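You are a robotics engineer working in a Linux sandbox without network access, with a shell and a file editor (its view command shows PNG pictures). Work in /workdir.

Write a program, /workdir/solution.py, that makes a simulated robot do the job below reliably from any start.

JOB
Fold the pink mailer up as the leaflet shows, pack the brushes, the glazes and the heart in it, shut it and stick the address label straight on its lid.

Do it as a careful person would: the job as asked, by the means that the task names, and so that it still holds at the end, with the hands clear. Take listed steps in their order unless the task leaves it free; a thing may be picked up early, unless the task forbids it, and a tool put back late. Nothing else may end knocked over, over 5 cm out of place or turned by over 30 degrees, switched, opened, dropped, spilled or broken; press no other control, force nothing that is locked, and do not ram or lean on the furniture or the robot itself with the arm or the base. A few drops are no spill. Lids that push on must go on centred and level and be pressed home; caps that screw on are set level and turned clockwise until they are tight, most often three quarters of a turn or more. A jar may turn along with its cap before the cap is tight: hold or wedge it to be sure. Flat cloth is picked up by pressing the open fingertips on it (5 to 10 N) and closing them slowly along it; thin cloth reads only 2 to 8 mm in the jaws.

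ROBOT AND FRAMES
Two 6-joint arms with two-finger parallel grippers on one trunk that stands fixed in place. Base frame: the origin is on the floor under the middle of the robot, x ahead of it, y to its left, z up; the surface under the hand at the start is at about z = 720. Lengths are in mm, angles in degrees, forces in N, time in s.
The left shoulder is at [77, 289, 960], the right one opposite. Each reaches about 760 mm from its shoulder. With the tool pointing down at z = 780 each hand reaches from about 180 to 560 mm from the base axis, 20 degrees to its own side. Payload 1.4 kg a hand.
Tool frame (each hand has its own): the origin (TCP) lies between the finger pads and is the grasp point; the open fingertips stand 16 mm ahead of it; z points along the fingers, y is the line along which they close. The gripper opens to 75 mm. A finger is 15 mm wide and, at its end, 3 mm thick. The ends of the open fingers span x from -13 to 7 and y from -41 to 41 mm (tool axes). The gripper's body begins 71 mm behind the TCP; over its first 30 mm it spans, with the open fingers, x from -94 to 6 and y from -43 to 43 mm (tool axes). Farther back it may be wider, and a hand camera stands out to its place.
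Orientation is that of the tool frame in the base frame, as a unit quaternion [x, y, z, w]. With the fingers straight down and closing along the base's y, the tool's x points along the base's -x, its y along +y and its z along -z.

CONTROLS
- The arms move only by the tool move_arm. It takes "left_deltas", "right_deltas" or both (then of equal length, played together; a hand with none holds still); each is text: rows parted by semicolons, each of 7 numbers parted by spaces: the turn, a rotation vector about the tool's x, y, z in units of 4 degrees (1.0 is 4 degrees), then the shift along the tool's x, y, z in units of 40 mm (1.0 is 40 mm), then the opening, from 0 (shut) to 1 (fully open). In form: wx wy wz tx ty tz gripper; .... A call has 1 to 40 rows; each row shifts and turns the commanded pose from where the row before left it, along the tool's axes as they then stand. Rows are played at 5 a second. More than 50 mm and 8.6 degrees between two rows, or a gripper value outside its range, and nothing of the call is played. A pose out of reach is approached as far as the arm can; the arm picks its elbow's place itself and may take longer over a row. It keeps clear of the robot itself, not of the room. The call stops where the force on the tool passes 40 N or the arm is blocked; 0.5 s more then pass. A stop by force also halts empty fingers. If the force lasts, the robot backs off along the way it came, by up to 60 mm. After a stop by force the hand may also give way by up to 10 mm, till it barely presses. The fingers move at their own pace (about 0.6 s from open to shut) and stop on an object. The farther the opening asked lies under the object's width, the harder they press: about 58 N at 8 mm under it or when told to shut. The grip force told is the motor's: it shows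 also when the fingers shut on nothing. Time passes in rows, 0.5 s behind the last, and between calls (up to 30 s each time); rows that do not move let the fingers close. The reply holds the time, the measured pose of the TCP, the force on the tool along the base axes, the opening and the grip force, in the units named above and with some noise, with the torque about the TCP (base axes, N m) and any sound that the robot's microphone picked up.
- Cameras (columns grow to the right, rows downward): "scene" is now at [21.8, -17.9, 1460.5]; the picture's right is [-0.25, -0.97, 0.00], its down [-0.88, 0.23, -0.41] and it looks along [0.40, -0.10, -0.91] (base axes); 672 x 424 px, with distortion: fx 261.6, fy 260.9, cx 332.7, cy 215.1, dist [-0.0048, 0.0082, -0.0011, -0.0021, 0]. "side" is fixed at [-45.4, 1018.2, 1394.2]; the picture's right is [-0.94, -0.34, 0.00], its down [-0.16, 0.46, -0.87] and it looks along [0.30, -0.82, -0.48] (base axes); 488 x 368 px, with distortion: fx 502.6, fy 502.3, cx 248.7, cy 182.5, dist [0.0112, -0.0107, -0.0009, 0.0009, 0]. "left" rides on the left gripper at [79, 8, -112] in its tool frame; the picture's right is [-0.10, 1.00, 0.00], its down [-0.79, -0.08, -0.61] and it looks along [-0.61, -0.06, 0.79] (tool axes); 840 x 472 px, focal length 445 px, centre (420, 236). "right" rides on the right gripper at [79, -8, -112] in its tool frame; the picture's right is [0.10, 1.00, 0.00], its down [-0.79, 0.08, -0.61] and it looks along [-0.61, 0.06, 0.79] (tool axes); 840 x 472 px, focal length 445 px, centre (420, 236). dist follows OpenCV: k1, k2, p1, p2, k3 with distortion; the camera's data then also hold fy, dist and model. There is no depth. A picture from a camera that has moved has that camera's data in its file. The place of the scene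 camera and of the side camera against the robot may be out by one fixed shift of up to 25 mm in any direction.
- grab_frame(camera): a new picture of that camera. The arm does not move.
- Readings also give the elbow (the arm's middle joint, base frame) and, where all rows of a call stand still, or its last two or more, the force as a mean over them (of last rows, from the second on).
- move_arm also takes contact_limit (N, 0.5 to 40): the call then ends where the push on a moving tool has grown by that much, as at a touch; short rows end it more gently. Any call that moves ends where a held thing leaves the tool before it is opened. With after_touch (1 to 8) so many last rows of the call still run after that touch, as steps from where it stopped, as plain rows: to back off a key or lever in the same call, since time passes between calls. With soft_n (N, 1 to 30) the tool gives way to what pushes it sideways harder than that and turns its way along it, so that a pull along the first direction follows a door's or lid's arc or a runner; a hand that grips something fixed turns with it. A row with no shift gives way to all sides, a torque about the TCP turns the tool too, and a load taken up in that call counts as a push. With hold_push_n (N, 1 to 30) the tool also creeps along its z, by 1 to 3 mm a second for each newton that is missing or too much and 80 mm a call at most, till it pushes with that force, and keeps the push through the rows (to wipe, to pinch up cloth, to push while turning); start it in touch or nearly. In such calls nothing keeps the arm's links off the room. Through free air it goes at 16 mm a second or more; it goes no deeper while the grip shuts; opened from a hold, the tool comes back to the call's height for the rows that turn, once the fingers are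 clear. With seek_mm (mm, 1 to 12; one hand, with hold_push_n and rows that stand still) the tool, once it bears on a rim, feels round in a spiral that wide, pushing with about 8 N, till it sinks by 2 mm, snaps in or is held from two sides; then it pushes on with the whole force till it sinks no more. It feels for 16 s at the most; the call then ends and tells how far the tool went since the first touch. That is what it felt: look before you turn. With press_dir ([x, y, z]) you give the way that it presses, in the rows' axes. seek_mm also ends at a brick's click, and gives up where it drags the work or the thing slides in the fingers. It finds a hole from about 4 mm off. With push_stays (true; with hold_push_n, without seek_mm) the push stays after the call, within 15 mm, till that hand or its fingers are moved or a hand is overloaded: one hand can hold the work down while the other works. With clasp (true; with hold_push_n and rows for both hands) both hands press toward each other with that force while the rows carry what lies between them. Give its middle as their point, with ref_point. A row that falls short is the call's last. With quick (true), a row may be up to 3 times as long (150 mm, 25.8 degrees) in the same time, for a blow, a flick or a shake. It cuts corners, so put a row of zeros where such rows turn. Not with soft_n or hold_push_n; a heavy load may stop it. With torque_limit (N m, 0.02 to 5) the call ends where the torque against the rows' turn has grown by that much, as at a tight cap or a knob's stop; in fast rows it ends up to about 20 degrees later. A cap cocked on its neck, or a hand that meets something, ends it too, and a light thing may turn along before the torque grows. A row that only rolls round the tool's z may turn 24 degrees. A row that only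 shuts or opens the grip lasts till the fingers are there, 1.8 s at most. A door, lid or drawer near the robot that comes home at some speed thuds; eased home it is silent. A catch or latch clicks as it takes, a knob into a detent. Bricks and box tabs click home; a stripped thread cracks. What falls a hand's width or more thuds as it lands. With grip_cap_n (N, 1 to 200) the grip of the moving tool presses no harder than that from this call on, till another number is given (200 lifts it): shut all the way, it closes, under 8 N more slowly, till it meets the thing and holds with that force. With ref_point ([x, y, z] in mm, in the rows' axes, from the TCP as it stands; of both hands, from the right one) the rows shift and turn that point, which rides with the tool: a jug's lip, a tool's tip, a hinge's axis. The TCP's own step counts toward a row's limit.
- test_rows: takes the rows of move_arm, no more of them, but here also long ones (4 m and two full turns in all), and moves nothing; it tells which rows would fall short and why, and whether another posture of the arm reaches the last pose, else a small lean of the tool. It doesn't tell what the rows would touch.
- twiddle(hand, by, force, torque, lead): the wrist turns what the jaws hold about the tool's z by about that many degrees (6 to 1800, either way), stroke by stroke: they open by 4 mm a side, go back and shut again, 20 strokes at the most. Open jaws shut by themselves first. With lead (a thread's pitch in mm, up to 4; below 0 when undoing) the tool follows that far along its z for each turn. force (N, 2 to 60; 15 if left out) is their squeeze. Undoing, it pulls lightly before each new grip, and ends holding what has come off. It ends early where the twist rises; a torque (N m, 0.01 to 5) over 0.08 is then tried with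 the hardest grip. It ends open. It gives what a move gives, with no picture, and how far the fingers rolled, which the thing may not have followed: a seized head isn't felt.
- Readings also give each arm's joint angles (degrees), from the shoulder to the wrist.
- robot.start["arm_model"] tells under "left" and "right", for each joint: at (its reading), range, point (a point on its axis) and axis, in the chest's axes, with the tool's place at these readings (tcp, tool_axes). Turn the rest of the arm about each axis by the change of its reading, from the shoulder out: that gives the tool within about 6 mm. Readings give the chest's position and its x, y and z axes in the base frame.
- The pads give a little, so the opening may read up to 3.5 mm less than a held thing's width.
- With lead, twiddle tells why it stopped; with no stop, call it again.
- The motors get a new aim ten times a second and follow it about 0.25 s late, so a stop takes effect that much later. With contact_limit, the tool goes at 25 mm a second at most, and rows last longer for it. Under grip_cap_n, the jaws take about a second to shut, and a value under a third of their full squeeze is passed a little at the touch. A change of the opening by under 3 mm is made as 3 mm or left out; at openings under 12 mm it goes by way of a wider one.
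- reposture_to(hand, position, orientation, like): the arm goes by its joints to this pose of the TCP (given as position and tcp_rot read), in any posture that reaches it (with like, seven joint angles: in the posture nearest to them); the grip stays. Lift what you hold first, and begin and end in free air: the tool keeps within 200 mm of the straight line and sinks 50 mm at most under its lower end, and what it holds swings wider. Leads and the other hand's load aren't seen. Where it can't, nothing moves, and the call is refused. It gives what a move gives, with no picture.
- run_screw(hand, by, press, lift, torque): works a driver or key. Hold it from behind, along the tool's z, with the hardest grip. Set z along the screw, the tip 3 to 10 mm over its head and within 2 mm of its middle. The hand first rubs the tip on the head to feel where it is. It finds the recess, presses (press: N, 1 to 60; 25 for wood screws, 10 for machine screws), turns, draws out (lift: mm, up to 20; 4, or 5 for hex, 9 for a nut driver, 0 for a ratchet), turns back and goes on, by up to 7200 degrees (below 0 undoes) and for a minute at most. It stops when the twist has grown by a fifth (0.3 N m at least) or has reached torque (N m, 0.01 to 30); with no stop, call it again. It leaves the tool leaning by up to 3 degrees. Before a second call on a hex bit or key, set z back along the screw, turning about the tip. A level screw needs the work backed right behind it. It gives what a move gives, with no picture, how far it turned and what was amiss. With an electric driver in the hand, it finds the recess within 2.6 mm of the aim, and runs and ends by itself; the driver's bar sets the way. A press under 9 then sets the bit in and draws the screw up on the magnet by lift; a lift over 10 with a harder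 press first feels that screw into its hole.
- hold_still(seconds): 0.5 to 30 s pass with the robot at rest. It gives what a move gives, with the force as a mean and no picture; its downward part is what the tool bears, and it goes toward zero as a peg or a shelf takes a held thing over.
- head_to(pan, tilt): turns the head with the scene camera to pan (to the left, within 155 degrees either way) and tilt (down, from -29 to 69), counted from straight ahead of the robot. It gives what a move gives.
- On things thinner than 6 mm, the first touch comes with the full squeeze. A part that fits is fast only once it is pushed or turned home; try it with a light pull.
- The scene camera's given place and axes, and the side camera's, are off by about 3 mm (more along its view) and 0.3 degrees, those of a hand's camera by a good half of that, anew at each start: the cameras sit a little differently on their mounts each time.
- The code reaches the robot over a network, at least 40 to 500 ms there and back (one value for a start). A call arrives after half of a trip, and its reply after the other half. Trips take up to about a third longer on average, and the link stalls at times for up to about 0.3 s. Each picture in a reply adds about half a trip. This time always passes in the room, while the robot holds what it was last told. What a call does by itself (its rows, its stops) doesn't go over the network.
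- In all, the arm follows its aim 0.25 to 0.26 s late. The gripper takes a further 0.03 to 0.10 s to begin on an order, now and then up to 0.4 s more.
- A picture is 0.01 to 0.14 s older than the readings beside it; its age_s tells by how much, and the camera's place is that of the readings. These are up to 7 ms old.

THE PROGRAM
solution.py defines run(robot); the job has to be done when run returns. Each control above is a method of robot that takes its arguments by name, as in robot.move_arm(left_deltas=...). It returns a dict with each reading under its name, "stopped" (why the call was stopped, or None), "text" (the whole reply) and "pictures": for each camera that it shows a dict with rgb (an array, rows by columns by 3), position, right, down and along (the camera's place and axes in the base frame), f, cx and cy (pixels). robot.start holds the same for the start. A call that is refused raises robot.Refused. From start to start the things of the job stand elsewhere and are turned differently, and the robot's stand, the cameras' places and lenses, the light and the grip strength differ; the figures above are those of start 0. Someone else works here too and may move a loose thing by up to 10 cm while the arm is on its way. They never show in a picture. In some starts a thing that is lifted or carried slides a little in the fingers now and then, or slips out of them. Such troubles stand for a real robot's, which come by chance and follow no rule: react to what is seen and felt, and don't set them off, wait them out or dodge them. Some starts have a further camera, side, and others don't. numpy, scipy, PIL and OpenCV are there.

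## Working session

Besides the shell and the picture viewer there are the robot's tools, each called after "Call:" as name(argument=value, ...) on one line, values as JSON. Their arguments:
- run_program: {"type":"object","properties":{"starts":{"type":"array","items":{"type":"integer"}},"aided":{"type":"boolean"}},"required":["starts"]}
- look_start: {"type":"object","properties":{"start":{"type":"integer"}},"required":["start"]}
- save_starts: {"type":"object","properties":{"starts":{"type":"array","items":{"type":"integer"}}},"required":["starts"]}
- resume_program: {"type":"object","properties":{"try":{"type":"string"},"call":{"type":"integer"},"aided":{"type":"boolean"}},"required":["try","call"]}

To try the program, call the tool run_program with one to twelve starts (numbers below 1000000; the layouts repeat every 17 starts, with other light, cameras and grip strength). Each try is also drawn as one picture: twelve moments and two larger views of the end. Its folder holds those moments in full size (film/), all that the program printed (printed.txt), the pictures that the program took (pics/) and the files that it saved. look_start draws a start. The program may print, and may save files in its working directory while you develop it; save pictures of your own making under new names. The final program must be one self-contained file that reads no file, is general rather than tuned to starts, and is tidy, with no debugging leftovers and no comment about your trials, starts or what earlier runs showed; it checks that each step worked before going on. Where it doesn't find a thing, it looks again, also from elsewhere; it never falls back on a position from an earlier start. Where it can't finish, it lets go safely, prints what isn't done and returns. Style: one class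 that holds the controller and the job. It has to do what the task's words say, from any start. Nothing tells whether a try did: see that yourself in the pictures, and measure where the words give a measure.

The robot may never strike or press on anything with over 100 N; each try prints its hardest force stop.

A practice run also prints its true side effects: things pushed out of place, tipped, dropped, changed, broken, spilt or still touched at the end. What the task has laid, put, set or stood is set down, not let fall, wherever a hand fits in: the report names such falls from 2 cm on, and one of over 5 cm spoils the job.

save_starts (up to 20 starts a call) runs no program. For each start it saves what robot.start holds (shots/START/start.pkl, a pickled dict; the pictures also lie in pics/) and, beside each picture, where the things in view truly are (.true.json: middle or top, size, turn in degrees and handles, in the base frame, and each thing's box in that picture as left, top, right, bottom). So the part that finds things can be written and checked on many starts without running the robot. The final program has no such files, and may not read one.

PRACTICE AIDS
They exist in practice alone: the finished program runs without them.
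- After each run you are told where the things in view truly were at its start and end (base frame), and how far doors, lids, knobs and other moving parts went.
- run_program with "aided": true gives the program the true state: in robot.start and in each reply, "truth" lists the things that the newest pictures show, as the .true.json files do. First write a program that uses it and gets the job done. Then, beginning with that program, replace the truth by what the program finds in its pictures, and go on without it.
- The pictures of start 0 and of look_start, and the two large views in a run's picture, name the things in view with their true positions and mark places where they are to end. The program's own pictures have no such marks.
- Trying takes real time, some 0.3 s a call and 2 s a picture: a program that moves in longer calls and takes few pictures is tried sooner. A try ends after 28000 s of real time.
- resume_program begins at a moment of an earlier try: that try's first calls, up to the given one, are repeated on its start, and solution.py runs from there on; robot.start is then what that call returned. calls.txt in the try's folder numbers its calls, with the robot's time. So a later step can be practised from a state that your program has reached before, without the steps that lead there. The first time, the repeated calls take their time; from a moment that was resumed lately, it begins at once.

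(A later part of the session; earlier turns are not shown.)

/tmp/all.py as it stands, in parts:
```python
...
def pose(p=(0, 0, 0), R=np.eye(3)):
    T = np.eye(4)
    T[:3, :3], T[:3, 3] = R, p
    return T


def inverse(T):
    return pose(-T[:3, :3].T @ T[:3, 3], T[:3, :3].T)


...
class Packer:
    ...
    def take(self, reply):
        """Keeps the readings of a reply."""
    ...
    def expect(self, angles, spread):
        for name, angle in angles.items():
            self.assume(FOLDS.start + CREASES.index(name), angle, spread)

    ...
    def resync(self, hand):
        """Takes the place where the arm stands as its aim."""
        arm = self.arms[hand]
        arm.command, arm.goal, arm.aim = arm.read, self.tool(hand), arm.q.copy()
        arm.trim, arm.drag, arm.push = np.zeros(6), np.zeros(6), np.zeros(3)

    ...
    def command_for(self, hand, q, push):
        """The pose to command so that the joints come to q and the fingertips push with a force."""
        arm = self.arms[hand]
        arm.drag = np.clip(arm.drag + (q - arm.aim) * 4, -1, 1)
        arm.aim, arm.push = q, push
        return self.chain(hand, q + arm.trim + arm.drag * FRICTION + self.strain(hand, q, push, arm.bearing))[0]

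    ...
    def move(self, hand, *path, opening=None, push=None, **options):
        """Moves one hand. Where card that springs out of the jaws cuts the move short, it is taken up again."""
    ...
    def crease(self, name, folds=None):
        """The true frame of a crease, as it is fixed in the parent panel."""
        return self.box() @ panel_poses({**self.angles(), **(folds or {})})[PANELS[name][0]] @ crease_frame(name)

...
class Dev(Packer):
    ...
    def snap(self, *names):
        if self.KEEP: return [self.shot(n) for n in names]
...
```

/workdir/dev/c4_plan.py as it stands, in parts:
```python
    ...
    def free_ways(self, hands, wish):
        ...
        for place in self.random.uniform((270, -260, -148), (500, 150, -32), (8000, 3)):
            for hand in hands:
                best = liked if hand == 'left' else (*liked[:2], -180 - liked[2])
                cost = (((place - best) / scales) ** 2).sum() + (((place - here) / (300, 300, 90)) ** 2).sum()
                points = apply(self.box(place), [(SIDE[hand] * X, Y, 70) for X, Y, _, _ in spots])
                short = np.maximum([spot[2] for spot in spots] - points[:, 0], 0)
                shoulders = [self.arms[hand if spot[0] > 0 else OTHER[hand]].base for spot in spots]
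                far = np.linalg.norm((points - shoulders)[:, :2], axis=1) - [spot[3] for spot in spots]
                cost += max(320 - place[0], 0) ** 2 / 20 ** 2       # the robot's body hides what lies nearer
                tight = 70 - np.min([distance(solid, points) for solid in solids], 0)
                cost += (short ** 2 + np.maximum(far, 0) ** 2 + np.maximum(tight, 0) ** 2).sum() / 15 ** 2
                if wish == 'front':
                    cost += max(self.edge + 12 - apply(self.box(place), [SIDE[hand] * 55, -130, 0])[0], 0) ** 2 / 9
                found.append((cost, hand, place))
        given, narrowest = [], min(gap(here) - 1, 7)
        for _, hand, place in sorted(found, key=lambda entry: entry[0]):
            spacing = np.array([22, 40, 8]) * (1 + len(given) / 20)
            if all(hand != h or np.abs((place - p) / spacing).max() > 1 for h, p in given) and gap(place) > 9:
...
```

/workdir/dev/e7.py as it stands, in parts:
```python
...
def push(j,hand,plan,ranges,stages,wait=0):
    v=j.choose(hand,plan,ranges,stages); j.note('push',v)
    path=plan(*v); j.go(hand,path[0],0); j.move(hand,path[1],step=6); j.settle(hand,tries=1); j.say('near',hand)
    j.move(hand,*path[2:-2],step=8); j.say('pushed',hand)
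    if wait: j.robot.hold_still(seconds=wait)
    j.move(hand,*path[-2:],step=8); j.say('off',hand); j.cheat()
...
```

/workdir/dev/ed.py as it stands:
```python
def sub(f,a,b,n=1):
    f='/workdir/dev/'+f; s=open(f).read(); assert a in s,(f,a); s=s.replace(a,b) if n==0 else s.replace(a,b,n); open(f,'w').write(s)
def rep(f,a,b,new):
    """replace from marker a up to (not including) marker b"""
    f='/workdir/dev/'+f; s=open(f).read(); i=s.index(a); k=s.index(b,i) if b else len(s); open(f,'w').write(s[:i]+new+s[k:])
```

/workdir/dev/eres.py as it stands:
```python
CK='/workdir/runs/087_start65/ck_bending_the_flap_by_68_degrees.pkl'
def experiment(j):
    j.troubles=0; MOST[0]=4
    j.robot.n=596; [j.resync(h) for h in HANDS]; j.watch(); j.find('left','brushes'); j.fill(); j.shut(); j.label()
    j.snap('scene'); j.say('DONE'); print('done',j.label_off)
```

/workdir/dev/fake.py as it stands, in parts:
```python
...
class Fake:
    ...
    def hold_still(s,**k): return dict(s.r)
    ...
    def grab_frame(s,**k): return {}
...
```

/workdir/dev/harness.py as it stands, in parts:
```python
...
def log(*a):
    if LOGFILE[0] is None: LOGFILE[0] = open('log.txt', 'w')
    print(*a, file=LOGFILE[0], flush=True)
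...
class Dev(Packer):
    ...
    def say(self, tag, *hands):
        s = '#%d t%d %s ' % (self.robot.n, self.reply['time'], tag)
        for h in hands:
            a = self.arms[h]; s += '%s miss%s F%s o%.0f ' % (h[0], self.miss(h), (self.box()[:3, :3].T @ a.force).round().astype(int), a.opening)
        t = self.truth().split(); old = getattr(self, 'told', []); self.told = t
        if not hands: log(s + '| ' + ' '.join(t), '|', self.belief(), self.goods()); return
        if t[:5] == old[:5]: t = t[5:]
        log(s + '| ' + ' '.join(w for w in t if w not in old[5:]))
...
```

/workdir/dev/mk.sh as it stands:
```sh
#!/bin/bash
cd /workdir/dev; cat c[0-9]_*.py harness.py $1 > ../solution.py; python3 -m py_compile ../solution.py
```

```bash
cd /workdir/dev; cat > /tmp/t4.py <<'EOF'
from ed import *
sub('c4_plan.py',"""                tight = 70 - np.min(""","""                cost += max(320 - place[0], 0) ** 2 / 20 ** 2       # the robot's body hides what lies nearer
                tight = 70 - np.min(""")
EOF
PYTHONPATH=. python3 /tmp/t4.py
cat > ../solution.py <<'EOF'
def run(robot):
    s = robot.start
    for k in ('left_position', 'left_tcp_rot', 'left_contact_force', 'left_opening', 'left_finger_force', 'right_position', 'right_contact_force', 'right_opening'):
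        print(k, s[k])
    seen = {}
    for cam in ('scene', 'left', 'right', 'side'):
        try:
            r = robot.grab_frame(camera=cam)
        except robot.Refused:
            continue
        t = r.get('truth')
        t = t.get('things', t) if isinstance(t, dict) else t
        for x in t:
            seen[x['name']] = x
    for n, x in seen.items():
        if 'mailer' in n:
            print(n, {k: v for k, v in x.items() if k in ('centre', 'yaw', 'angle', 'at', 'position', 'tilt', 'joint')})
    raise RuntimeError('probe')
EOF
grep -n "truth" harness.py | head; sed -n 175,219p c5_fold.py
```

```text
13:    def __init__(s, robot, n=0): s.r, s.n, s.start, s.Refused, s.truth, s.pics = robot, n, robot.start, robot.Refused, {}, 0
17:            if r.get('truth'):
18:                new = {t['name']: t for t in r['truth']}
21:                        e, m = new.get('pink mailer %s %s ear' % (side, wall)), new.get('pink mailer', s.truth.get('pink mailer'))
25:                s.truth.update(new)
35:    def truth(self):
36:        T = self.robot.truth; out = []
43:        T = self.robot.truth; A = self.angles(); m = T.get('pink mailer')
51:        t = self.truth().split(); old = getattr(self, 'told', []); self.told = t
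61:        n, t, d = pickle.load(open(ck, 'rb')); j = cls.__new__(cls); j.__dict__.update(d); j.robot = Counter(robot, n); j.reply = robot.start; j.robot.truth = {'pink mailer': dict(centre=[*j.x[:2], 722], yaw=j.x[2], tilt=0)}; j.told = []
        self.watch('front')

    def floor_hold(self, hand, states, avoid, span, force=14, opening=60):
        """Plans how open fingers press the floor down, clear of the panels in these states and of the other hand."""
        def plan(x, y, heading, lean):
            T = self.standing(rz(heading) @ tilted(lean, 0, 0), apply(self.box(), [x, y, CARD]))
            return [pose([0, 0, 30]) @ T] + [T] * len(states)

        s = SIDE[hand]
        ranges = [np.sort(np.multiply(span, s)), (-35, 0, 35), (-150, 50 * s, 150), (-45, 10, 55)]
        stages = [dict(opening=opening, folds=states[0])] + [dict(opening=opening, touch='all', folds=s) for s in states]
        stages[1]['force'] = force
        path = plan(*self.choose(hand, plan, ranges, stages, avoid=avoid))
        return SimpleNamespace(hand=hand, pose=path[1], opening=opening, force=force)

    def wall_hold(self, hand, states, avoid):
        """Plans how shut fingertips hold the tray down on top of a side wall, out of the lid's way."""
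        s = SIDE[hand]

        def plan(along, lean):
            T = self.box() @ pose([s * 95, along, 65.5], ry(s * lean) @ rz(90) @ DOWN) @ pose([-1.5, s * 1.5, -TIP])
            return [pose([0, 0, 30]) @ T] + [T] * len(states)

        stages = [dict(opening=0, touch='card')]
        stages += [dict(opening=0, touch='card', folds=state, ignore=WALL[hand]) for state in states]
        path = plan(*self.choose(hand, plan, [(-35, -10, 20), (28, 42, 58)], stages, avoid=avoid))
        return SimpleNamespace(hand=hand, pose=path[1], opening=0, force=11)

    def hold(self, holder, height=30):
        T, = self.shifted([holder.pose])
        self.go(holder.hand, pose([0, 0, height]) @ T, holder.opening)
        if holder.opening == 0:
            self.move(holder.hand, pose([0, 0, 4]) @ T, step=8)
            self.settle(holder.hand)
        self.move(holder.hand, T, step=6)
        self.move(holder.hand, push=[0, 0, -holder.force])
        self.say('holds', holder.hand)

    @staticmethod
    def standing(R, point):
        """The pose in which the lowest corner of the fingertips is on a point."""
        return pose(point - min(apply(pose(R=R), [(7, 0, TIP), (-4, 0, TIP)]), key=lambda p: p[2]), R)

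    def let_go(self, hand):
        self.move(hand, push=[0, 0, 0])
```

Call:
resume_program(try="090_start91", call=343, aided=true)

```text
start 91: the program crashed; ended at 890 s after 4 calls; force stops 1, the hardest at 40 N; side effects: kit box right front ear is still touched; kit box right back ear is still touched; kit box left side is still touched; kit box left inner is still touched; kit box left roll is still touched; picture: runs/092_start91/film.png
truly, at the start (base frame, mm): pink mailer middle [389.0, -146.0, 721.0], turned -160.0 degrees; brushes middle [417.0, 277.0, 738.0], turned -109.0 degrees; pink mailer inside top [391.0, -150.0, 723.0], turned -160.0 degrees; glazes middle [345.0, 299.0, 739.0], turned -104.0 degrees; heart middle [267.0, 301.0, 738.0], turned -113.0 degrees; address label middle [388.0, -496.0, 795.0], turned -112.0 degrees; pink mailer back wall middle [420.0, -231.0, 721.0], turned to -0.0 degrees (shut 90.0, open 0.0); pink mailer right outer wall middle [267.0, -190.0, 721.0], turned to -0.0 degrees (shut 90.0, open 0.0); pink mailer front wall middle [358.0, -61.0, 721.0], turned to 0.0 degrees (shut 90.0, open 0.0); goods board middle [345.0, 299.0, 725.0], turned -107.0 degrees; pink mailer right back ear middle [306.0, -271.0, 721.0], turned to 0.0 degrees (shut 90.0, open 0.0); pink mailer right front ear middle [245.0, -104.0, 721.0], turned to -0.0 degrees (shut 90.0, open 0.0); pink mailer right wall top middle [234.0, -202.0, 721.0], turned to -0.0 degrees (shut 90.0, open 0.0); pink mailer left outer wall middle [511.0, -101.0, 721.0], turned to -0.0 degrees (shut 90.0, open 0.0); pink mailer right inner wall middle [202.0, -214.0, 721.0], turned to -0.0 degrees (shut 90.0, open 0.0); pink mailer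 left back ear middle [534.0, -188.0, 721.0], turned to 0.0 degrees (shut 90.0, open 0.0)
truly, at the end (base frame, mm): pink mailer middle [374.0, -67.0, 722.0], turned -104.0 degrees; brushes middle [417.0, 277.0, 738.0], turned -109.0 degrees; pink mailer inside top [378.0, -68.0, 723.0], turned -104.0 degrees; glazes middle [345.0, 299.0, 739.0], turned -104.0 degrees; heart middle [267.0, 301.0, 738.0], turned -113.0 degrees; pink mailer left outer wall middle [399.0, 28.0, 753.0], turned to 90.2 degrees (shut 90.0, open 0.0); pink mailer left inner wall middle [397.0, 22.0, 756.0], turned to 112.5 degrees (shut 90.0, open 0.0); pink mailer right back ear middle [387.0, -167.0, 755.0], turned to 91.9 degrees (shut 90.0, open 0.0); pink mailer left wall top middle [398.0, 25.0, 786.0], turned to 67.4 degrees (shut 90.0, open 0.0); pink mailer right front ear middle [317.0, -147.0, 754.0], turned to 96.4 degrees (shut 90.0, open 0.0); pink mailer right outer wall middle [342.0, -193.0, 722.0], turned to 0.3 degrees (shut 90.0, open 0.0); pink mailer left front ear middle [363.0, 34.0, 754.0], turned to 89.7 degrees (shut 90.0, open 0.0); pink mailer right wall top middle [334.0, -226.0, 722.0], turned to -0.2 degrees (shut 90.0, open 0.0); pink mailer right lid wing middle [419.0, -192.0, 842.0], turned to 1.2 degrees (shut 90.0, open 0.0); pink mailer back wall middle [436.0, -82.0, 753.0], turned to 82.3 degrees (shut 90.0, open 0.0); pink mailer left lid wing middle [474.0, 22.0, 842.0], turned to 0.7 degrees (shut 90.0, open 0.0)
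truly, parts that move: pink mailer back wall turns from 90 (shut) to 0 (open) degrees: -0 at the start, -0.1 to 82.3 on the way, 82.3 at the end; pink mailer right outer wall turns from 90 (shut) to 0 (open) degrees: -0 at the start, -0.1 to 1.6 on the way, 0.3 at the end; pink mailer front wall turns from 90 (shut) to 0 (open) degrees: 0 at the start, 0 to 138.3 on the way, 82.6 at the end; pink mailer right back ear turns from 90 (shut) to 0 (open) degrees: 0 at the start, 0 to 172 on the way, 91.9 at the end; pink mailer right front ear turns from 90 (shut) to 0 (open) degrees: -0 at the start, -5.2 to 162.2 on the way, 96.4 at the end; pink mailer right wall top turns from 90 (shut) to 0 (open) degrees: -0 at the start, -0.2 to 6 on the way, -0.2 at the end; pink mailer left outer wall turns from 90 (shut) to 0 (open) degrees: -0 at the start, -0.1 to 92.2 on the way, 90.2 at the end; pink mailer right inner wall turns from 90 (shut) to 0 (open) degrees: -0 at the start, -0 to 40.2 on the way, 17.4 at the end
left_position [417.1, 27.1, 742.0]
left_tcp_rot [0.118, 0.915, -0.048, 0.382]
left_contact_force [-5.8, -4.3, 21.9]
left_opening 9.1
left_finger_force 12.6
right_position [363.8, -153.1, 764.8]
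right_contact_force [1.9, -1.8, 5.6]
right_opening 2.3
pink mailer {'centre': [374.0, -67.0, 722.0], 'yaw': -104.0, 'tilt': 0}
pink mailer inside {'yaw': -104.0}
pink mailer left back ear {'centre': [434.0, 16.0, 755.0]}
pink mailer left outer wall {'centre': [399.0, 28.0, 753.0]}
pink mailer left inner wall {'centre': [397.0, 22.0, 756.0]}
pink mailer right back ear {'centre': [387.0, -167.0, 755.0]}
pink mailer left wall top {'centre': [398.0, 25.0, 786.0]}
pink mailer left front ear {'centre': [363.0, 34.0, 754.0]}
pink mailer right lid wing {'centre': [419.0, -192.0, 842.0]}
pink mailer back wall {'centre': [436.0, -82.0, 753.0]}
pink mailer left lid wing {'centre': [474.0, 22.0, 842.0]}
pink mailer right inner wall {'centre': [325.0, -258.0, 731.0]}
pink mailer right front ear {'centre': [317.0, -147.0, 754.0]}
pink mailer right outer wall {'centre': [342.0, -193.0, 722.0]}
pink mailer right wall top {'centre': [334.0, -226.0, 722.0]}
Traceback (most recent call last):
  File "solution.py", line 18, in run
    raise RuntimeError('probe')
RuntimeError: probe
```

```bash
cd /workdir; cp dev/final_v1.py solution.py; for d in runs/087_start* runs/091_start*; do python3 - $d <<'EOF'
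import sys,re
L=open(sys.argv[1]+'/log.txt').read().split('\n')
B=None;out=[];n=0;on=False;F=None
for i,l in enumerate(L):
    m=re.search(r'\| .*?\bB(-?\d+)',l)
    if m: B=m[1]
    m=re.search(r'\| .*?\bF(-?\d+) ',l.split('| off')[0]) 
    if m: F=m[1]
    if ' raised ' in l: out.append('raised B%s'%B); on=True; w=True
    if on and 'watched' in l and w: out.append('w:'+l.split('| off')[-1].split(']')[-1].strip()[:30]); w=False
    if on and ' roll 6 ' in l: out.append('r6 B%s'%B)
    if on and ' upright ' in l: out.append('up B%s'%B)
    if on and ' pressed ' in l: out.append('pr B%s F%s'%(B,F)); n=0
    if on and ' sway ' in l: n+=1
    if on and ' seated ' in l: out.append('sways %d B%s'%(n,B)); on=False
print(sys.argv[1][5:],' | '.join(out))
EOF
done
```

```text
087_start65 raised B63 | w:F-14 li+4 | raised B83 | w:F-14 li+4 | r6 B83 | up B91 | pr B91 F83 | sways 7 B91
087_start66 raised B63 | w:F-11 li+4 | raised B82 | w:F-11 li+5 | r6 B82 | up B88 | pr B87 F82 | sways 13 B87
087_start67 raised B63 | w:F-10 li+5 | raised B81 | w:F-10 li+5 | r6 B82 | up B90 | pr B90 F82 | sways 8 B90
087_start68 raised B63 | w:F-11 | raised B81 | w:F-11 li+5 | r6 B82 | up B90 | pr B90 F83 | sways 6 B90
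087_start72 raised B64 | w:F-6 ri+4 | raised B81 | w:F-6 ri+4 | r6 B82 | up B90 | pr B91 F83 | sways 9 B91
087_start73 raised B63 | w:F-11 li+5 | raised B82 | w:F-11 li+4 ri+5 | r6 B83 | up B91 | pr B91 F83 | sways 8 B91
087_start74 raised B63 | w:F-14 | raised B81 | w:F-14 | r6 B82 | up B86 | pr B84 F83 | sways 6 B84
087_start75 raised B62 | w:F-14 li+5 | raised B82 | w:F-14 li+5 | r6 B82 | up B91 | pr B91 F82 | sways 13 B91
087_start76 raised B63 | w:F-13 ri+4 | raised B81 | w:F-13 ri+5 | r6 B82 | up B90 | pr B90 F83 | sways 13 B90
087_start77 raised B64 | w:F-9 li+4 | raised B83 | w:F-9 li+5 | r6 B83 | up B91 | pr B91 F82 | sways 13 B91
087_start78 raised B63 | w:F-12 li+4 | raised B81 | w:F-12 li+4 | r6 B82 | up B90 | pr B90 F82 | sways 8 B90
087_start80 raised B63 | w:F-14 li+4 | raised B83 | w:F-14 li+4 | r6 B83 | up B91 | pr B91 F82 | sways 13 B91
091_start88 raised B63 | w:F-10 li+5 | raised B82 | w:F-10 li+4 | r6 B82 | up B85 | raised B89 | w:F-10 lt+21 li-18 | r6 B89 | up B91 | pr B91 F82 | sways 30 B91
091_start89 raised B64 | w:F-10 | raised B81 | w:F-10 li+4 | r6 B82 | up B90 | pr B90 F83 | sways 5 B90
091_start91 raised B62 | w:F-13 | raised B81 | w:F-13 li+4 | r6 B81 | up B84 | pr B83 F83 | sways 5 B83
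```

```bash
cd /workdir/runs; for d in 091_start91 087_start74; do echo $d; grep -n -A14 " roll 5 " $d/log.txt | head -16 | cut -c1-190; done; echo; grep -n -A32 " roll 5 " 091_start88/log.txt | head -34 | cut -c1-200
```

```text
091_start91
191:#306 t831 roll 5 l miss[1.2 9.1 4.6] F[-2  1  0] o49 | lfe105 lbe104 lo92 lt32 li39
192-#307 t833 roll 6 l miss[0.4 9.8 4.3] F[0 0 2] o35 | lfe97 lbe99 lo91 lt72 li38
193-#308 t834 upright r miss[3.9 1.1 3.7] F[0 1 9] o2 | box[379, -68, 722] y-105 t1 B84 lt78 li36
194-#309 t836 roll 7 l miss[-2.2  9.4  7. ] F[0 0 4] o22 | box[379, -68, 722] y-105 t0 lfe89 lbe89 lo88 lt88 li56
195-#310 t837 roll 8 l miss[2.7 9.9 9.8] F[-3 -2  4] o13 | box[379, -68, 722] y-106 t0 F83 lo89 lt86 li79
196-#311 t838 squeezed l miss[2.8 9.9 9.8] F[-2 -3  4] o12 | box[380, -68, 722] y-106 t0
197-#313 t841 mid l miss[6.  7.3 4. ] F[-1 -1  6] o19 | box[379, -68, 722] y-106 t0 B83 lt87 li78
198-#315 t843 narrowed l miss[3.  9.2 2.6] F[ 0  0 -1] o8 | box[379, -69, 721] y-106 t0 lo90 lt68 li111
199-#317 t846 mid l miss[ 3.8  1.5 -1.8] F[-1  0  6] o18 | lo89 lt75 li95
200-#318 t847 deep l miss[ 4.2 -0.3  3. ] F[-1 -4 11] o18 | 
201-#319 t849 narrowed l miss[2.8 0.3 3.7] F[-1 -3 13] o8 | box[379, -70, 721] y-106 t0 lo90 lt68 li111
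202-#321 t851 pressed l miss[3.7 0.8 3. ] F[-2 -4 20] o16 | lfe90 lbe90 lt69 li107
203-#323 t853 knead l miss[2.3 0.9 2.8] F[-1 -5 22] o8 | lfe89 lbe89 li110
204-  !324 ['heard: click, click']
205-#324 t854 sway l miss[6.7 0.2 2.1] F[-8 -5 22] o9 | lo89 lt80 li99
--
087_start74
187:#301 t826 roll 5 l miss[0.6 3.9 3.8] F[-1  2  2] o48 | lfe105 lbe105 lo92 lt33 li38
188-#302 t828 roll 6 l miss[2.  5.1 2.9] F[0 1 2] o32 | box[379, -61, 722] y-105 t0 lfe97 lbe99 lo90 lt68 li46
189-#303 t829 upright r miss[-0.5  1.3  3.5] F[2 1 8] o2 | box[379, -61, 723] y-105 t1 B86 rfe95 rbe92 lt76 li42
190-#304 t831 roll 7 l miss[-1.9  5.2  4. ] F[-1 -2  3] o23 | lfe89 lbe89 lo88 lt83 li65
191-#305 t833 roll 8 l miss[4.1 5.8 7.1] F[-3 -3  5] o13 | box[379, -61, 722] y-106 t1 B85 rbe91 lo89 li84
192-#306 t834 squeezed l miss[4.2 5.8 7.2] F[-3 -3  4] o13 | lt82
193-#307 t836 sheared l miss[3.6 5.7 8.6] F[ 2 -1  7] o14 | box[380, -61, 722] y-106 t1 rfe94 lt54 li110
194-#309 t844 mid l miss[  2.5 -11.6 -13.3] F[-1 -2  3] o22 | box[378, -60, 722] y-105 t1 rfe95 rbe92 lt75 li96
195-#310 t846 deep l miss[ 2.5 -8.2  1.5] F[-3 -6 17] o22 | box[378, -61, 722] y-106 t0 F83 B84 rbe91
196-#311 t846 narrowed l miss[ 3.1 -7.2  2.5] F[-1 -3 15] o9 | box[379, -62, 722] y-106 t0 rfe94 lo90 lt69 li110
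197-#313 t848 pressed l miss[ 3.  -5.7  1.8] F[-2 -8 24] o15 | box[379, -62, 721] y-106 t0 lfe90 lbe90 li109
198-#315 t850 knead l miss[ 1.5 -4.4  2.5] F[-3 -8 22] o8 | lfe89 lbe89 li110
199-#316 t851 sway l miss[ 7.1 -5.1  2.3] F[-8 -8 23] o9 | box[379, -62, 722] y-106 t0 lo89 lt78 li101
200-  !317 ['heard: click, click']
201-#317 t853 sway l miss[-0.8 -4.3  0.6] F[ 6 -5 21] o9 | box[379, -63, 721] y-106 t0 lt80 li99
--

208:#350 t984 roll 5 l miss[0.1 5.6 7.6] F[-1  1  1] o49 | lfe98 lbe97 lt28 li38
209-#351 t986 roll 6 l miss[-12.   19.1  18.8] F[-1 -1  5] o34 | lfe101 lbe101 lt35 li34
210-#352 t987 upright r miss[1.8 3.8 3.2] F[1 4 9] o2 | F83 B85 lfe97 lbe103 rbe91 lt37 li33
211-#353 t989 roll 7 l miss[-16.   26.   26.8] F[-2 -4  9] o21 | lbe102 lt22 li17
212-#354 t990 roll 8 l miss[-9.  30.3 32. ] F[-2 -2  6] o0 | box[373, -72, 722] y-122 t0 lbe98 lo82 lt19 li18
213-#355 t991 squeezed l miss[-8.8 30.3 32. ] F[-1 -2  6] o0 | box[373, -72, 721] y-122 t0
214-  TROUBLE walls the tabs of the left wall do not click fold_walls:2554 perform:1335 roll:1892
215-  track scene 515 0.79 moved [-3.9  4.7  1.5]
216-  gauge back expected 40 likely [36. 52.] range 3621
217-  gauge left outer expected 44 likely [ 8. 44.] range 545
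218-  gauge left inner expected 74 likely [0. 4.] range 330
219-  gauge right outer expected 0 likely [0. 4.] range 1978
220-  gauge right inner expected 15 likely [ 0. 28.] range 946
221-  track scene 478 0.95 moved [-0.2 -0.1  0.1]
222-  gauge back expected 40 likely [32. 52.] range 3621
223-  gauge left outer expected 47 likely [48. 52.] range 814
224-  gauge left inner expected -0 likely [0. 8.] range 352
225-  gauge right outer expected 1 likely [0. 4.] range 1960
226-  gauge right inner expected 13 likely [ 0. 24.] range 969
227-#363 t1011 watched | box[369, -66, 721] y-121 t0 F83 B42 lfe97 lbe98 rfe97 rbe91 lo78 lt19 li18 ri17 | off [-11.9  -3.6   0. ] F-10 lo-31 lt+20 li-18 ri-4 
228-#363 t1011 STEP roll | box[369, -66, 721] y-121 t0 F83 B42 lfe97 lbe98 rfe97 rbe91 lo78 lt19 li18 ri17 | off [-11.9  -3.6   0. ] F-10 lo-31 lt+20 li-18 ri-4 
229-MARK wall2 call 363 time 1011 cpu 104
230-  rehearsed first wall left [ 357.1  -69.6 -121. ] 1.00 False
231-#366 t1027 holds l miss[-4.1 -1.6 -4.7] F[-1  0 13] o60 | lo50 lt17 li17
232-  track scene 415 0.94 moved [-0.1 -0.1  0. ]
233-  gauge back expected 40 likely [32. 52.] range 3541
234-  track right 101 0.97 moved [-0.5 -0.7  0.3]
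235-#373 t1037 pinched r miss[-0.1  0.1  0.3] F[-2  1  1] o2 | rbe92
236-#374 t1040 raised r miss[ 2.7 -1.2 -0.4] F[1 1 4] o2 | box[369, -68, 722] y-122 t0 B89 rbe90
237-  track scene 282 0.99 moved [ 0.5 -1.  -2.1]
238-  gauge back expected 89 likely [88. 92.] range 2141
239-#378 t1047 watched | box[369, -68, 721] y-123 t0 F83 B89 lfe97 lbe98 rfe97 rbe90 lo50 lt17 li17 ri17 | off [-12.1  -3.4   0.3] F-10 lt+21 li-18 
240-  track left 96 0.47 moved [ 0.8 -0.1 -0. ]
--
```

```bash
cd /workdir/dev; sed -n 1,33p c3_move.py; echo ...; sed -n 60,137p c3_move.py
```

```text
    # ------------------------------------------------------------ motion

    def resync(self, hand):
        """Takes the place where the arm stands as its aim."""
        arm = self.arms[hand]
        arm.command, arm.goal, arm.aim = arm.read, self.tool(hand), arm.q.copy()
        arm.trim, arm.drag, arm.push = np.zeros(6), np.zeros(6), np.zeros(3)

    def realign(self, hand):
        """In free air a hand stands where it is told to: if it does not, a stop has shifted the commanded pose."""
        arm = self.arms[hand]
        if np.linalg.norm(apply(self.chain(hand, arm.aim)[0], [0, 0, TIP]) - apply(arm.read, [0, 0, TIP])) > 9:
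            self.note('realign', hand, self.miss(hand))
            arm.command, arm.aim, arm.trim = self.chain(hand, arm.q + arm.drag * FRICTION)[0], arm.q, np.zeros(6)
            self.drive({hand: [self.joints_for(hand, arm.goal)[0]]}, pushes={hand: np.zeros(3)}, firm=False)

    def strain(self, hand, q, push, bearing=FINGERTIP):
        """By how many degrees the joints give when a point of the hand pushes with a force."""
        T, points, axes = self.chain(hand, q)
        levers = (T[..., :3, :3] @ bearing + T[..., :3, 3])[..., None, :] - points
        return np.degrees((np.cross(levers, push) * axes).sum(-1) / 1000 / STIFFNESS)

    def command_for(self, hand, q, push):
        """The pose to command so that the joints come to q and the fingertips push with a force."""
        arm = self.arms[hand]
        arm.drag = np.clip(arm.drag + (q - arm.aim) * 4, -1, 1)
        arm.aim, arm.push = q, push
        return self.chain(hand, q + arm.trim + arm.drag * FRICTION + self.strain(hand, q, push, arm.bearing))[0]

    def drive(self, aims, grips=None, pushes=None, ramp=False, **options):
        """Leads the arms through lists of joint angles; all begin and end together. Returns whether they got there."""
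        for hand, arm in self.arms.items():
...
    def send(self, ways, firm=True, **options):
        """Plays one call. A stop makes the measured poses the commanded ones; a row that falls short is the call's last."""
        deltas = {}
        for hand, way in ways.items():
            steps = [(inverse(a.command) @ b.command, b.grip) for a, b in zip(way, way[1:])]
            deltas[hand + '_deltas'] = '; '.join(
                ' '.join(f'{v:.5f}' for v in (*rotvec(D[:3, :3]) / 4, *D[:3, 3] / 40, grip)) for D, grip in steps)
        self.take(self.robot.move_arm(**deltas, **options))
        text, stopped = self.reply['text'], self.reply['stopped']
        self.apart = min(self.apart + 12 * ('the other arm' in text), 66)
        self.aloof = min(self.aloof + 6 * ("the robot's body" in text), 35)
        short, there = re.search(r'(left|right) hand out of reach.*?row (\d+).*?short by ([\d.]+) mm', text), not stopped
        for hand, arm in self.arms.items():
            way = ways.get(hand)
            arm.command = way[-1].command if way else arm.command
            if way and len(arm.cargo) and 'left the tool' in text:
                arm.cargo, self.fallen = NO_CARGO, True
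            if stopped:
                arm.owed = arm.owed if way else arm.push
                self.resync(hand)
            elif short and way:
                a, b = way[int(short[2]) - 1:][:2]
                lacking = float(short[3]) * (hand == short[1]) / max(np.linalg.norm(difference(b.command, a.command)[:3]), 1)
                arm.command, arm.push = blend(b.command, a.command, min(lacking, 1.2)), a.push
                if np.abs(arm.aim - a.aim).max() > 2.5:
                    arm.aim, arm.goal, there = a.aim, self.offset(hand, a.aim) @ self.chain(hand, a.aim)[0], False
        if firm and not there and 'left the tool' not in text:
            raise Failed('an arm was stopped: ' + str(stopped or 'out of reach'))
        return there

    def play(self, paths, grips=None, pushes=None, step=15.0, swing=4.0, **options):
        """Leads hands straight from pose to pose."""
        aims = {}
        for hand, path in paths.items():
            goals = [self.arms[hand].goal]
            for T in path:
                goals += between(goals[-1], T, step, swing)
            aims[hand], margins = zip(*[self.joints_for(hand, T) for T in goals[1:]])
            if min(margins) < -6:
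                raise Failed(f'the {hand} arm cannot reach {goals[-1][:3, 3].round()}')
            aims[hand] = np.clip(aims[hand], *(self.arms[hand].limits + [1.5, -1.5]).T)
        for hand, path in paths.items():
            self.arms[hand].goal = path[-1]
        return self.drive(aims, grips, pushes, **options)

    def move(self, hand, *path, opening=None, push=None, **options):
        """Moves one hand. Where card that springs out of the jaws cuts the move short, it is taken up again."""
        arm = self.arms[hand]
        path, push = path or [arm.goal], np.array(arm.push if push is None else push, float)
        for _ in range(4):
            if self.play({hand: path}, None if opening is None else {hand: opening / 75}, {hand: push}, **options):
                return True
            if 'left the tool' not in self.reply['text']:
                break
            path = path[-1:]
        return False

    def miss(self, hand):
        """How far the fingertips are from their goal, in the mailer's axes."""
        return self.box()[:3, :3].T @ (apply(self.tool(hand), [0, 0, TIP]) - apply(self.arms[hand].goal, [0, 0, TIP]))

    def settle(self, *hands, within=1.0, tries=3):
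        """Takes out what friction, sag and light loads leave between the hands and their goals."""
        for _ in range(tries):
            aims = {}
            for hand in hands:
                arm = self.arms[hand]
                if np.linalg.norm(self.miss(hand)) > within:
                    arm.aim = self.joints_for(hand, arm.goal)[0]
                    short = arm.aim - arm.q
                    turned = (np.abs(short) > 0.12) & (short * arm.drag < 0)
                    arm.trim = np.clip(arm.trim + np.where(turned, 0, short), -2.5, 2.5)
                    arm.drag = np.where(turned, np.sign(short), arm.drag)
                    aims[hand] = [arm.aim]
            if not aims:
                return
            self.drive(aims)
```

```bash
cd /workdir/runs; sed -n 240,300p 091_start88/log.txt | cut -c1-170
```

```text
  track left 96 0.47 moved [ 0.8 -0.1 -0. ]
#386 t1059 roll 0 l miss[ 3.2 -3.  -1.4] F[-2  0  0] o0 | box[369, -69, 721] y-123 t0 F82
#387 t1063 roll 1 l miss[ -2.   -7.2 -13. ] F[-2  4 -2] o0 | box[369, -69, 722] y-123 t0 lo60
#388 t1064 roll 2 l miss[ 2.  -4.  -4.5] F[0 0 1] o40 | box[369, -69, 721] y-123 t0 lo63
#389 t1066 roll 3 l miss[-2.4 -2.  -2.5] F[-2  1  1] o70 | rbe89 lo80 lt21 li20
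  track scene 299 0.99 moved [-0.4 -0.9 -0.3]
#390 t1066 refit | box[369, -69, 721] y-123 t0 F82 B89 lfe97 lbe98 rfe97 rbe89 lo80 lt21 li20 ri17 | off [-11.6  -3.4  -0.1] F-10 lt+18 li+11 
#391 t1068 roll 4 l miss[-5.3  0.6  0.1] F[-3  2  1] o60 | lo90 lt33 li29
#392 t1070 roll 5 l miss[-1.4  1.4  3.1] F[1 2 1] o46 | rbe90 lt53 li37
#393 t1072 roll 6 l miss[-1.1  1.9  6.3] F[ 1 -2  4] o32 | box[370, -69, 721] y-123 t0 F83 rbe89 lo87 lt66 li51
#394 t1073 upright r miss[3.6 2.7 3.2] F[0 3 7] o2 | B91 lfe96 rbe90 lt67
#395 t1075 roll 7 l miss[-3.7  2.6  5. ] F[ 2 -3  4] o19 | lfe89 lbe92 rbe89 lo88 lt74 li80
#396 t1076 roll 8 l miss[-0.6  3.9  8.3] F[ 0 -3  5] o11 | lfe90 lbe89 lo90 lt71 li101
#397 t1078 squeezed l miss[-0.7  4.   8.3] F[-1 -3  5] o10 | lbe90 lt70 li102
#399 t1080 mid l miss[  1.2 -17.3 -13.5] F[0 0 5] o18 | box[369, -67, 721] y-122 t0 lfe89 lbe89 rbe90 lo89 lt72 li99
#400 t1082 deep l miss[  1.4 -16.4  -0.1] F[-1 -9 16] o18 | box[370, -68, 721] y-123 t0 rbe89 lt73
#401 t1083 narrowed l miss[  0.7 -14.6   0.9] F[-1 -5 17] o8 | box[370, -68, 722] y-123 t0 F82 lo90 lt68 li111
#403 t1085 pressed l miss[  3.6 -13.2  -1.2] F[-1 -4 23] o16 | box[371, -68, 721] y-124 t0 rbe88 lo89 lt72 li100
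#405 t1088 knead l miss[  2.1 -12.8  -0.6] F[ 0 -5 21] o8 | box[371, -69, 721] y-124 t0 lo90 lt69 li110
#406 t1089 sway l miss[  7.4 -11.1   0.3] F[-7 -3 23] o9 | lo89 lt70
#407 t1091 sway l miss[ -1.5 -14.6  -1.9] F[ 9 -6 25] o9 | li109
#408 t1093 sway l miss[  7.6 -10.9   0.2] F[-9 -7 24] o9 | 
#409 t1095 sway l miss[ -1.6 -14.3  -1.8] F[ 7 -6 22] o9 | 
#410 t1096 sway l miss[  7.4 -10.8   0.5] F[-9 -6 23] o9 | 
#411 t1098 sway l miss[ -1.5 -14.6  -2. ] F[ 8 -5 23] o9 | 
#412 t1100 sway l miss[  7.7 -10.8   0.3] F[-9 -6 25] o9 | 
#413 t1101 sway l miss[ -1.5 -14.2  -1.8] F[ 7 -8 24] o9 | 
#415 t1104 knead l miss[ 0.5 -8.9  0.2] F[-2 -4 20] o8 | box[374, -66, 721] y-125 t0 rfe96 rbe87 lo90 lt69 li110
#416 t1105 sway l miss[ 4.6 -7.2  1.7] F[-8 -5 20] o9 | 
#417 t1106 sway l miss[ -4.4 -10.4  -0.7] F[ 7 -5 20] o9 | lo89
#418 t1108 sway l miss[ 4.6 -7.   1.3] F[-9 -5 22] o9 | lo90
#419 t1110 sway l miss[ -4.4 -10.2  -0.7] F[ 8 -4 21] o9 | lo89
#420 t1112 sway l miss[ 4.8 -6.9  1.4] F[-7 -3 18] o9 | lo90
#421 t1113 sway l miss[ -4.7 -10.6  -0.6] F[ 8 -4 19] o9 | lo89 lt70
#422 t1115 sway l miss[ 4.9 -6.7  1.3] F[-9 -3 22] o9 | lo90
#423 t1117 sway l miss[ -4.4 -10.3  -0.8] F[ 8 -4 21] o9 | lo89 li109
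#425 t1119 knead l miss[-0.4 -8.3 -1. ] F[-2 -3 24] o8 | box[376, -65, 721] y-126 t0 rbe86 lo90 lt69 li110
#426 t1120 sway l miss[ 4.2 -6.6  0.2] F[-8 -6 22] o9 | 
#427 t1122 sway l miss[ -4.8 -10.3  -2.5] F[ 8 -4 23] o9 | lo89
#428 t1124 sway l miss[ 4.7 -5.9  0.2] F[-9 -2 23] o9 | lo90
#429 t1126 sway l miss[ -4.9 -10.3  -2.3] F[ 9 -2 22] o9 | lo89 lt70 li109
#430 t1127 sway l miss[ 4.5 -6.1  0.2] F[-9 -4 24] o9 | 
#431 t1129 sway l miss[ -4.5 -11.   -2.7] F[ 7 -1 21] o9 | 
#432 t1131 sway l miss[ 5.  -6.   0.3] F[-9 -3 24] o9 | 
#433 t1133 sway l miss[ -4.5 -10.2  -2.6] F[ 7 -5 23] o9 | 
#435 t1135 knead l miss[  0.2 -10.8  -3.9] F[-2 -1 25] o9 | box[376, -64, 721] y-126 t0 rbe85 lo90 lt69 li110
#436 t1136 sway l miss[ 5.9 -8.1 -2.5] F[-10  -1  25] o9 | lfe90 lt75 li104
  !437 ['heard: click, click']
#437 t1138 sway l miss[ -4.2 -12.5  -5.8] F[ 7 -2 25] o9 | F83 lfe89 lt79 li100
#438 t1140 sway l miss[ 5.  -8.9 -3.5] F[-8 -1 24] o9 | F87 lfe90 lbe90 lt80 li99
#439 t1142 sway l miss[ -4.3 -12.5  -6.1] F[ 7 -1 22] o9 | lfe89 lbe89 lt81
#440 t1143 sway l miss[ 5.1 -8.1 -3.2] F[-9 -2 24] o9 | lfe90 lbe90
#441 t1145 sway l miss[ -4.3 -12.7  -6.2] F[ 7 -1 22] o9 | lfe89 lbe89 lt82 li98
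#442 t1146 seated l miss[ -2.4 -10.2  -5.9] F[ 0 -1 24] o14 | box[377, -62, 721] y-127 t0 lo89 lt91 li88
  track scene 437 0.99 moved [ 7.5  6.7 -3.6]
#451 t1170 watched | box[377, -63, 721] y-127 t0 F87 B90 lfe89 lbe89 rfe96 rbe85 lo89 lt91 li87 ri17 | off [-12.1  -2.7   0.4] rbe+7 
#451 t1170 STEP roll | box[377, -63, 721] y-127 t0 F87 B90 lfe89 lbe89 rfe96 rbe85 lo89 lt91 li87 ri17 | off [-12.1  -2.7   0.4] rbe+7 
MARK wall1 call 451 time 1170 cpu 113
  rehearsed second wall right [ 364.9  -65.7 -126.6] -9.00 False
  rehearsed second wall right [422.6 -31.7 -85.5] 0.31 True
  rehearsed second wall right [415.8 -95.3 -85. ] 0.53 True
```

```bash
cd /workdir/dev; cat res.sh; sed -n 1,120p harness.py | cut -c1-220
```

```text
#!/bin/bash
# res.sh <ck file> [most troubles] [python body]
cd /workdir; body=${3:-"j.fold(); j.fill(); j.shut(); j.label()"}
cat > dev/eres.py <<F
CK='$(realpath $1)'
def experiment(j):
    j.troubles=0; MOST[0]=${2:-3}
    $body
    j.snap('scene'); j.say('DONE'); print('done',j.label_off)
F
bash dev/mk.sh eres.py; python3 -c "
import pickle; from types import SimpleNamespace
print('call',pickle.load(open('$1','rb'))[0])"

import pickle, os, glob, json, time as _time, traceback
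np.set_printoptions(precision=1, suppress=True, linewidth=220)
SHORT = {'front wall': 'F', 'back wall': 'B', 'lid': 'L', 'tuck flap': 'T', 'left front ear': 'lfe', 'left back ear': 'lbe', 'right front ear': 'rfe', 'right back ear': 'rbe',
         'left outer wall': 'lo', 'left wall top': 'lt', 'left inner wall': 'li', 'right outer wall': 'ro', 'right wall top': 'rt', 'right inner wall': 'ri', 'left lid wing': 'lw', 'right lid wing': 'rw'}
LONG = {'F': 'front', 'B': 'back', 'L': 'lid', 'T': 'flap', 'lfe': 'left front ear', 'lbe': 'left back ear', 'rfe': 'right front ear', 'rbe': 'right back ear', 'lo': 'left outer', 'lt': 'left top', 'li': 'left inner',
        'ro': 'right outer', 'rt': 'right top', 'ri': 'right inner', 'lw': 'left wing', 'rw': 'right wing'}
LOGFILE, MOST = [None], [12]
def log(*a):
    if LOGFILE[0] is None: LOGFILE[0] = open('log.txt', 'w')
    print(*a, file=LOGFILE[0], flush=True)
class Counter:
    def __init__(s, robot, n=0): s.r, s.n, s.start, s.Refused, s.truth, s.pics = robot, n, robot.start, robot.Refused, {}, 0
    def __getattr__(s, k):
        def f(**kw):
            r = getattr(s.r, k)(**kw); s.n += 1
            if r.get('truth'):
                new = {t['name']: t for t in r['truth']}
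                for wall in ('front', 'back'):
                    for side in ('left', 'right'):
                        e, m = new.get('pink mailer %s %s ear' % (side, wall)), new.get('pink mailer', s.truth.get('pink mailer'))
                        if e and m and 'pink mailer %s wall' % wall not in new:
                            a = np.array(e['axis']) * (1 if (side == 'left') == (wall == 'back') else -1); y = rz(m['yaw'])[:, 1] * (1 if wall == 'back' else -1)
                            new['pink mailer %s wall' % wall] = dict(now=np.degrees(np.arctan2(a[2], a @ y)))
                s.truth.update(new)
            if k != 'grab_frame' and k != 'test_rows':
                ex = [l for l in r['text'].split('\n') if l and not l.startswith(('left_', 'right_', 'chest', 'head', 'time', 'left joints', 'right joints'))]
                ex = [l[:200] for l in ex if not l.startswith('stops so far')]
                if ex: log('  !%d' % s.n, ex)
                if 'would meet' in r['text']: log('   q', r['left_joint angles'], r['right_joint angles'], r['left_opening'], r['right_opening'])
            return r
        return f
class Dev(Packer):
    DATA, WHY, KEEP = [], 0, True
    def truth(self):
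        T = self.robot.truth; out = []
        for k, v in SHORT.items():
            t = T.get('pink mailer ' + k)
            if t and abs(t['now']) > 1.5: out.append('%s%d' % (v, t['now']))
        m = T.get('pink mailer')
        return (('box%s y%d t%d ' % ([int(v) for v in m['centre']], m['yaw'], m['tilt'])) if m else '') + ' '.join(out)
    def belief(self):
        T = self.robot.truth; A = self.angles(); m = T.get('pink mailer')
        if not m: return 'est %s ' % self.x[:3] + ' '.join('%s%d' % (k, A[v]) for k, v in LONG.items() if abs(A[v]) > 1.5)
        off = ['%s%+d' % (v, A[LONG[v]] - T['pink mailer ' + k]['now']) for k, v in SHORT.items() if 'pink mailer ' + k in T and abs(A[LONG[v]] - T['pink mailer ' + k]['now']) > 4]
        return 'off %s ' % np.r_[self.x[:2] - m['centre'][:2], wrap(self.x[2] - m['yaw'])] + ' '.join(off)
    def say(self, tag, *hands):
        s = '#%d t%d %s ' % (self.robot.n, self.reply['time'], tag)
        for h in hands:
            a = self.arms[h]; s += '%s miss%s F%s o%.0f ' % (h[0], self.miss(h), (self.box()[:3, :3].T @ a.force).round().astype(int), a.opening)
        t = self.truth().split(); old = getattr(self, 'told', []); self.told = t
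        if not hands: log(s + '| ' + ' '.join(t), '|', self.belief(), self.goods()); return
        if t[:5] == old[:5]: t = t[5:]
        log(s + '| ' + ' '.join(w for w in t if w not in old[5:]))
    def mark(self, name):
        d = {k: v for k, v in self.__dict__.items() if k not in ('robot', 'reply')}
        pickle.dump((self.robot.n, self.reply['time'], d), open('ck_%s.pkl' % name, 'wb')); log('MARK', name, 'call', self.robot.n, 'time %d cpu %d' % (self.reply['time'], _time.process_time()))
    @classmethod
    def make(cls, robot, ck=None):
        if ck is None: return cls(Counter(robot))
        n, t, d = pickle.load(open(ck, 'rb')); j = cls.__new__(cls); j.__dict__.update(d); j.robot = Counter(robot, n); j.reply = robot.start; j.robot.truth = {'pink mailer': dict(centre=[*j.x[:2], 722], yaw=j.x[2], tilt
        j.__dict__.setdefault('clicks', 0); j.__dict__.setdefault('seated', {h for h in HANDS if j.angles()[h + ' outer'] > 80}); j.__dict__.setdefault('stowed', {}); j.__dict__.setdefault('leeway', 0.0); j.__dict__.setd
        j.__dict__.setdefault('fallen', False); j.__dict__.setdefault('aloof', ALOOF)
        for a in j.arms.values(): a.__dict__.setdefault('retreat', []); a.__dict__.setdefault('owed', np.zeros(3))
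        return j
    def recover(self, *a):
        self.troubles = getattr(self, 'troubles', 0) + 1
        if self.troubles > MOST[0]: raise KeyboardInterrupt
        super().recover(*a)
    def note(self, *a): log(' ', *[np.array(v) if isinstance(v, (list, tuple)) else v for v in a])
    def tracked(self, cam, n, agree, x): log('  track', cam.name, n, '%.2f' % agree, 'moved', (x - self.x)[:3])
    def shot(self, name):
        cam = super().shot(name)
        if self.KEEP:
            Dev.DATA.append(dict(tag=self.robot.n, cam={k: v for k, v in cam.__dict__.items() if k not in ('rgb', 'light', 'pink', 'hidden', 'raw')}, png=cv2.imencode('.png', cam.raw)[1], x=self.x.copy(), P=self.P.copy()
                                 truth=dict(self.robot.truth), q={h: self.arms[h].q for h in HANDS}, o={h: self.arms[h].opening for h in HANDS}, places=dict(self.places)))
        return cam
    def chosen(self, hand, plan, stages, avoid, room, v):
        if room < max(self.least, 0.5) and self.WHY: self.why(hand, plan(*v), stages, avoid, v, room)
    def why(self, hand, poses, stages, avoid, v, room):
        q, m = self.true_joints(hand, np.array(poses)); out = []
        for k, st in enumerate(stages):
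            c = self.clearance(hand, q[k:k + 1], avoid=avoid, **st)[0]; s = '%d:' % k
            if m[k] < 6: s += ' lim%.0f %s' % (m[k], q[k].astype(int))
            if c < 0.6:
                s += ' c%.1f' % c
                for n in [*PANELS, *self.things, 'plate']:
                    if self.clearance(hand, q[k:k + 1], avoid=avoid, **{**st, 'ignore': [*st.get('ignore', ()), n]})[0] > c + 0.01: s += ' ' + n; break
                else: s += ' arm' if self.clearance(hand, q[k:k + 1], avoid=np.array([[0, 0, 9e3, 1.]]), **st)[0] > c + 0.01 else ' table?'
            if len(s) > 3: out.append(s)
        log('    why', plan_name(), hand, np.array(v), 'room %.2f' % room, '; '.join(out)[:260])
    def goods(self):
        m = self.robot.truth.get('pink mailer')
        if not m: return ''
        B = inverse(pose([*m['centre'][:2], 720], rz(m['yaw'])))
        return '; '.join('%s %s y%d t%d' % (n[:3], apply(B, t['centre']), wrap(t['yaw'] - m['yaw']), t['tilt']) for n, t in self.robot.truth.items() if n in (*GOODS, 'address label') and np.abs(apply(B, t['centre'])[:2])
    def lab(self, tag, hand):
        if not self.robot.truth: return
        self.shot(hand); t = self.robot.truth.get('address label'); T = self.tool(hand); I = inverse(T)
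        log('#%d' % self.robot.n, tag, 'label', t['centre'], 'yaw', t['yaw'], 'tilt', t['tilt'], t['foot_top_z'], 'tip', apply(T, [1.5, 0, TIP]), 'o%.1f' % self.arms[hand].opening, self.goods())
    def snap(self, *names):
        if self.KEEP: return [self.shot(n) for n in names]
    def done(self): pickle.dump(Dev.DATA, open('data.pkl', 'wb'))
def plan_name():
    return [f.name for f in traceback.extract_stack() if f.name not in ('why', 'chosen', 'choose', 'plan_name')][-1]
def where(e): return ' '.join('%s:%d' % (f.name, f.lineno) for f in traceback.extract_tb(e.__traceback__)[-5:])
def run(robot):
    j = Dev.make(robot, CK)
    try: experiment(j)
    except Failed as e:
        log('FAILED', e, where(e)); print('FAILED', e); j.snap('scene'); log(j.truth())
    except KeyboardInterrupt: print('too many troubles'); j.snap('scene')
    finally: j.done()
```

```bash
cd /workdir/dev; cat > e61.py <<'EOF'
CK='/workdir/runs/091_start91/ck_bending_the_inner_by_9_degrees.pkl'
ORDER=['force','carrier']
def experiment(j):
    j.take(j.robot.hold_still(seconds=0.5)); j.clicks=0
    j.x[:3]=374-8.5,-67+3,-104; j.expect({'back':82,'left outer':90,'left top':70,'left inner':110},2)
    hand,other='left','right'; arm=j.arms[hand]
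    for h,p in ((hand,[0,0,-20]),(other,[0,0,0])):
        a=j.arms[h]; j.resync(h); a.grip=0
        if h==hand: a.bearing=np.array([6,0,-55.0])
        a.command=j.command_for(h,a.q.copy(),np.array(p,float))
    j.snap('scene','left'); j.say('start',hand,other)
    def sways(n):
        for k in range(n):
            j.move(hand, push=j.box()[:3,0]*10*(-1)**k+[0,0,arm.push[2]], grip_cap_n=10, firm=False); j.say('sway',hand,other)
    def knead(more=0):
        j.move(hand, opening=13, push=[0,0,arm.push[2]-more], firm=False); j.move(hand, opening=0, grip_cap_n=200, firm=False); j.say('knead',hand,other)
    for v in ORDER:
        log('VARIANT',v)
        if v=='carrier':
            c=j.crease('back'); j.move(other, c@pose(R=rx(9))@inverse(c)@j.arms[other].goal, step=3, firm=False); j.say('upright',hand,other); knead()
        if v=='force': knead(8)
        sways(4); j.snap('scene','left'); j.say('seen')
        if j.clicks>1: break
    raise RuntimeError('probe')
EOF
bash mk.sh e61.py
```

```text
(no output)
```

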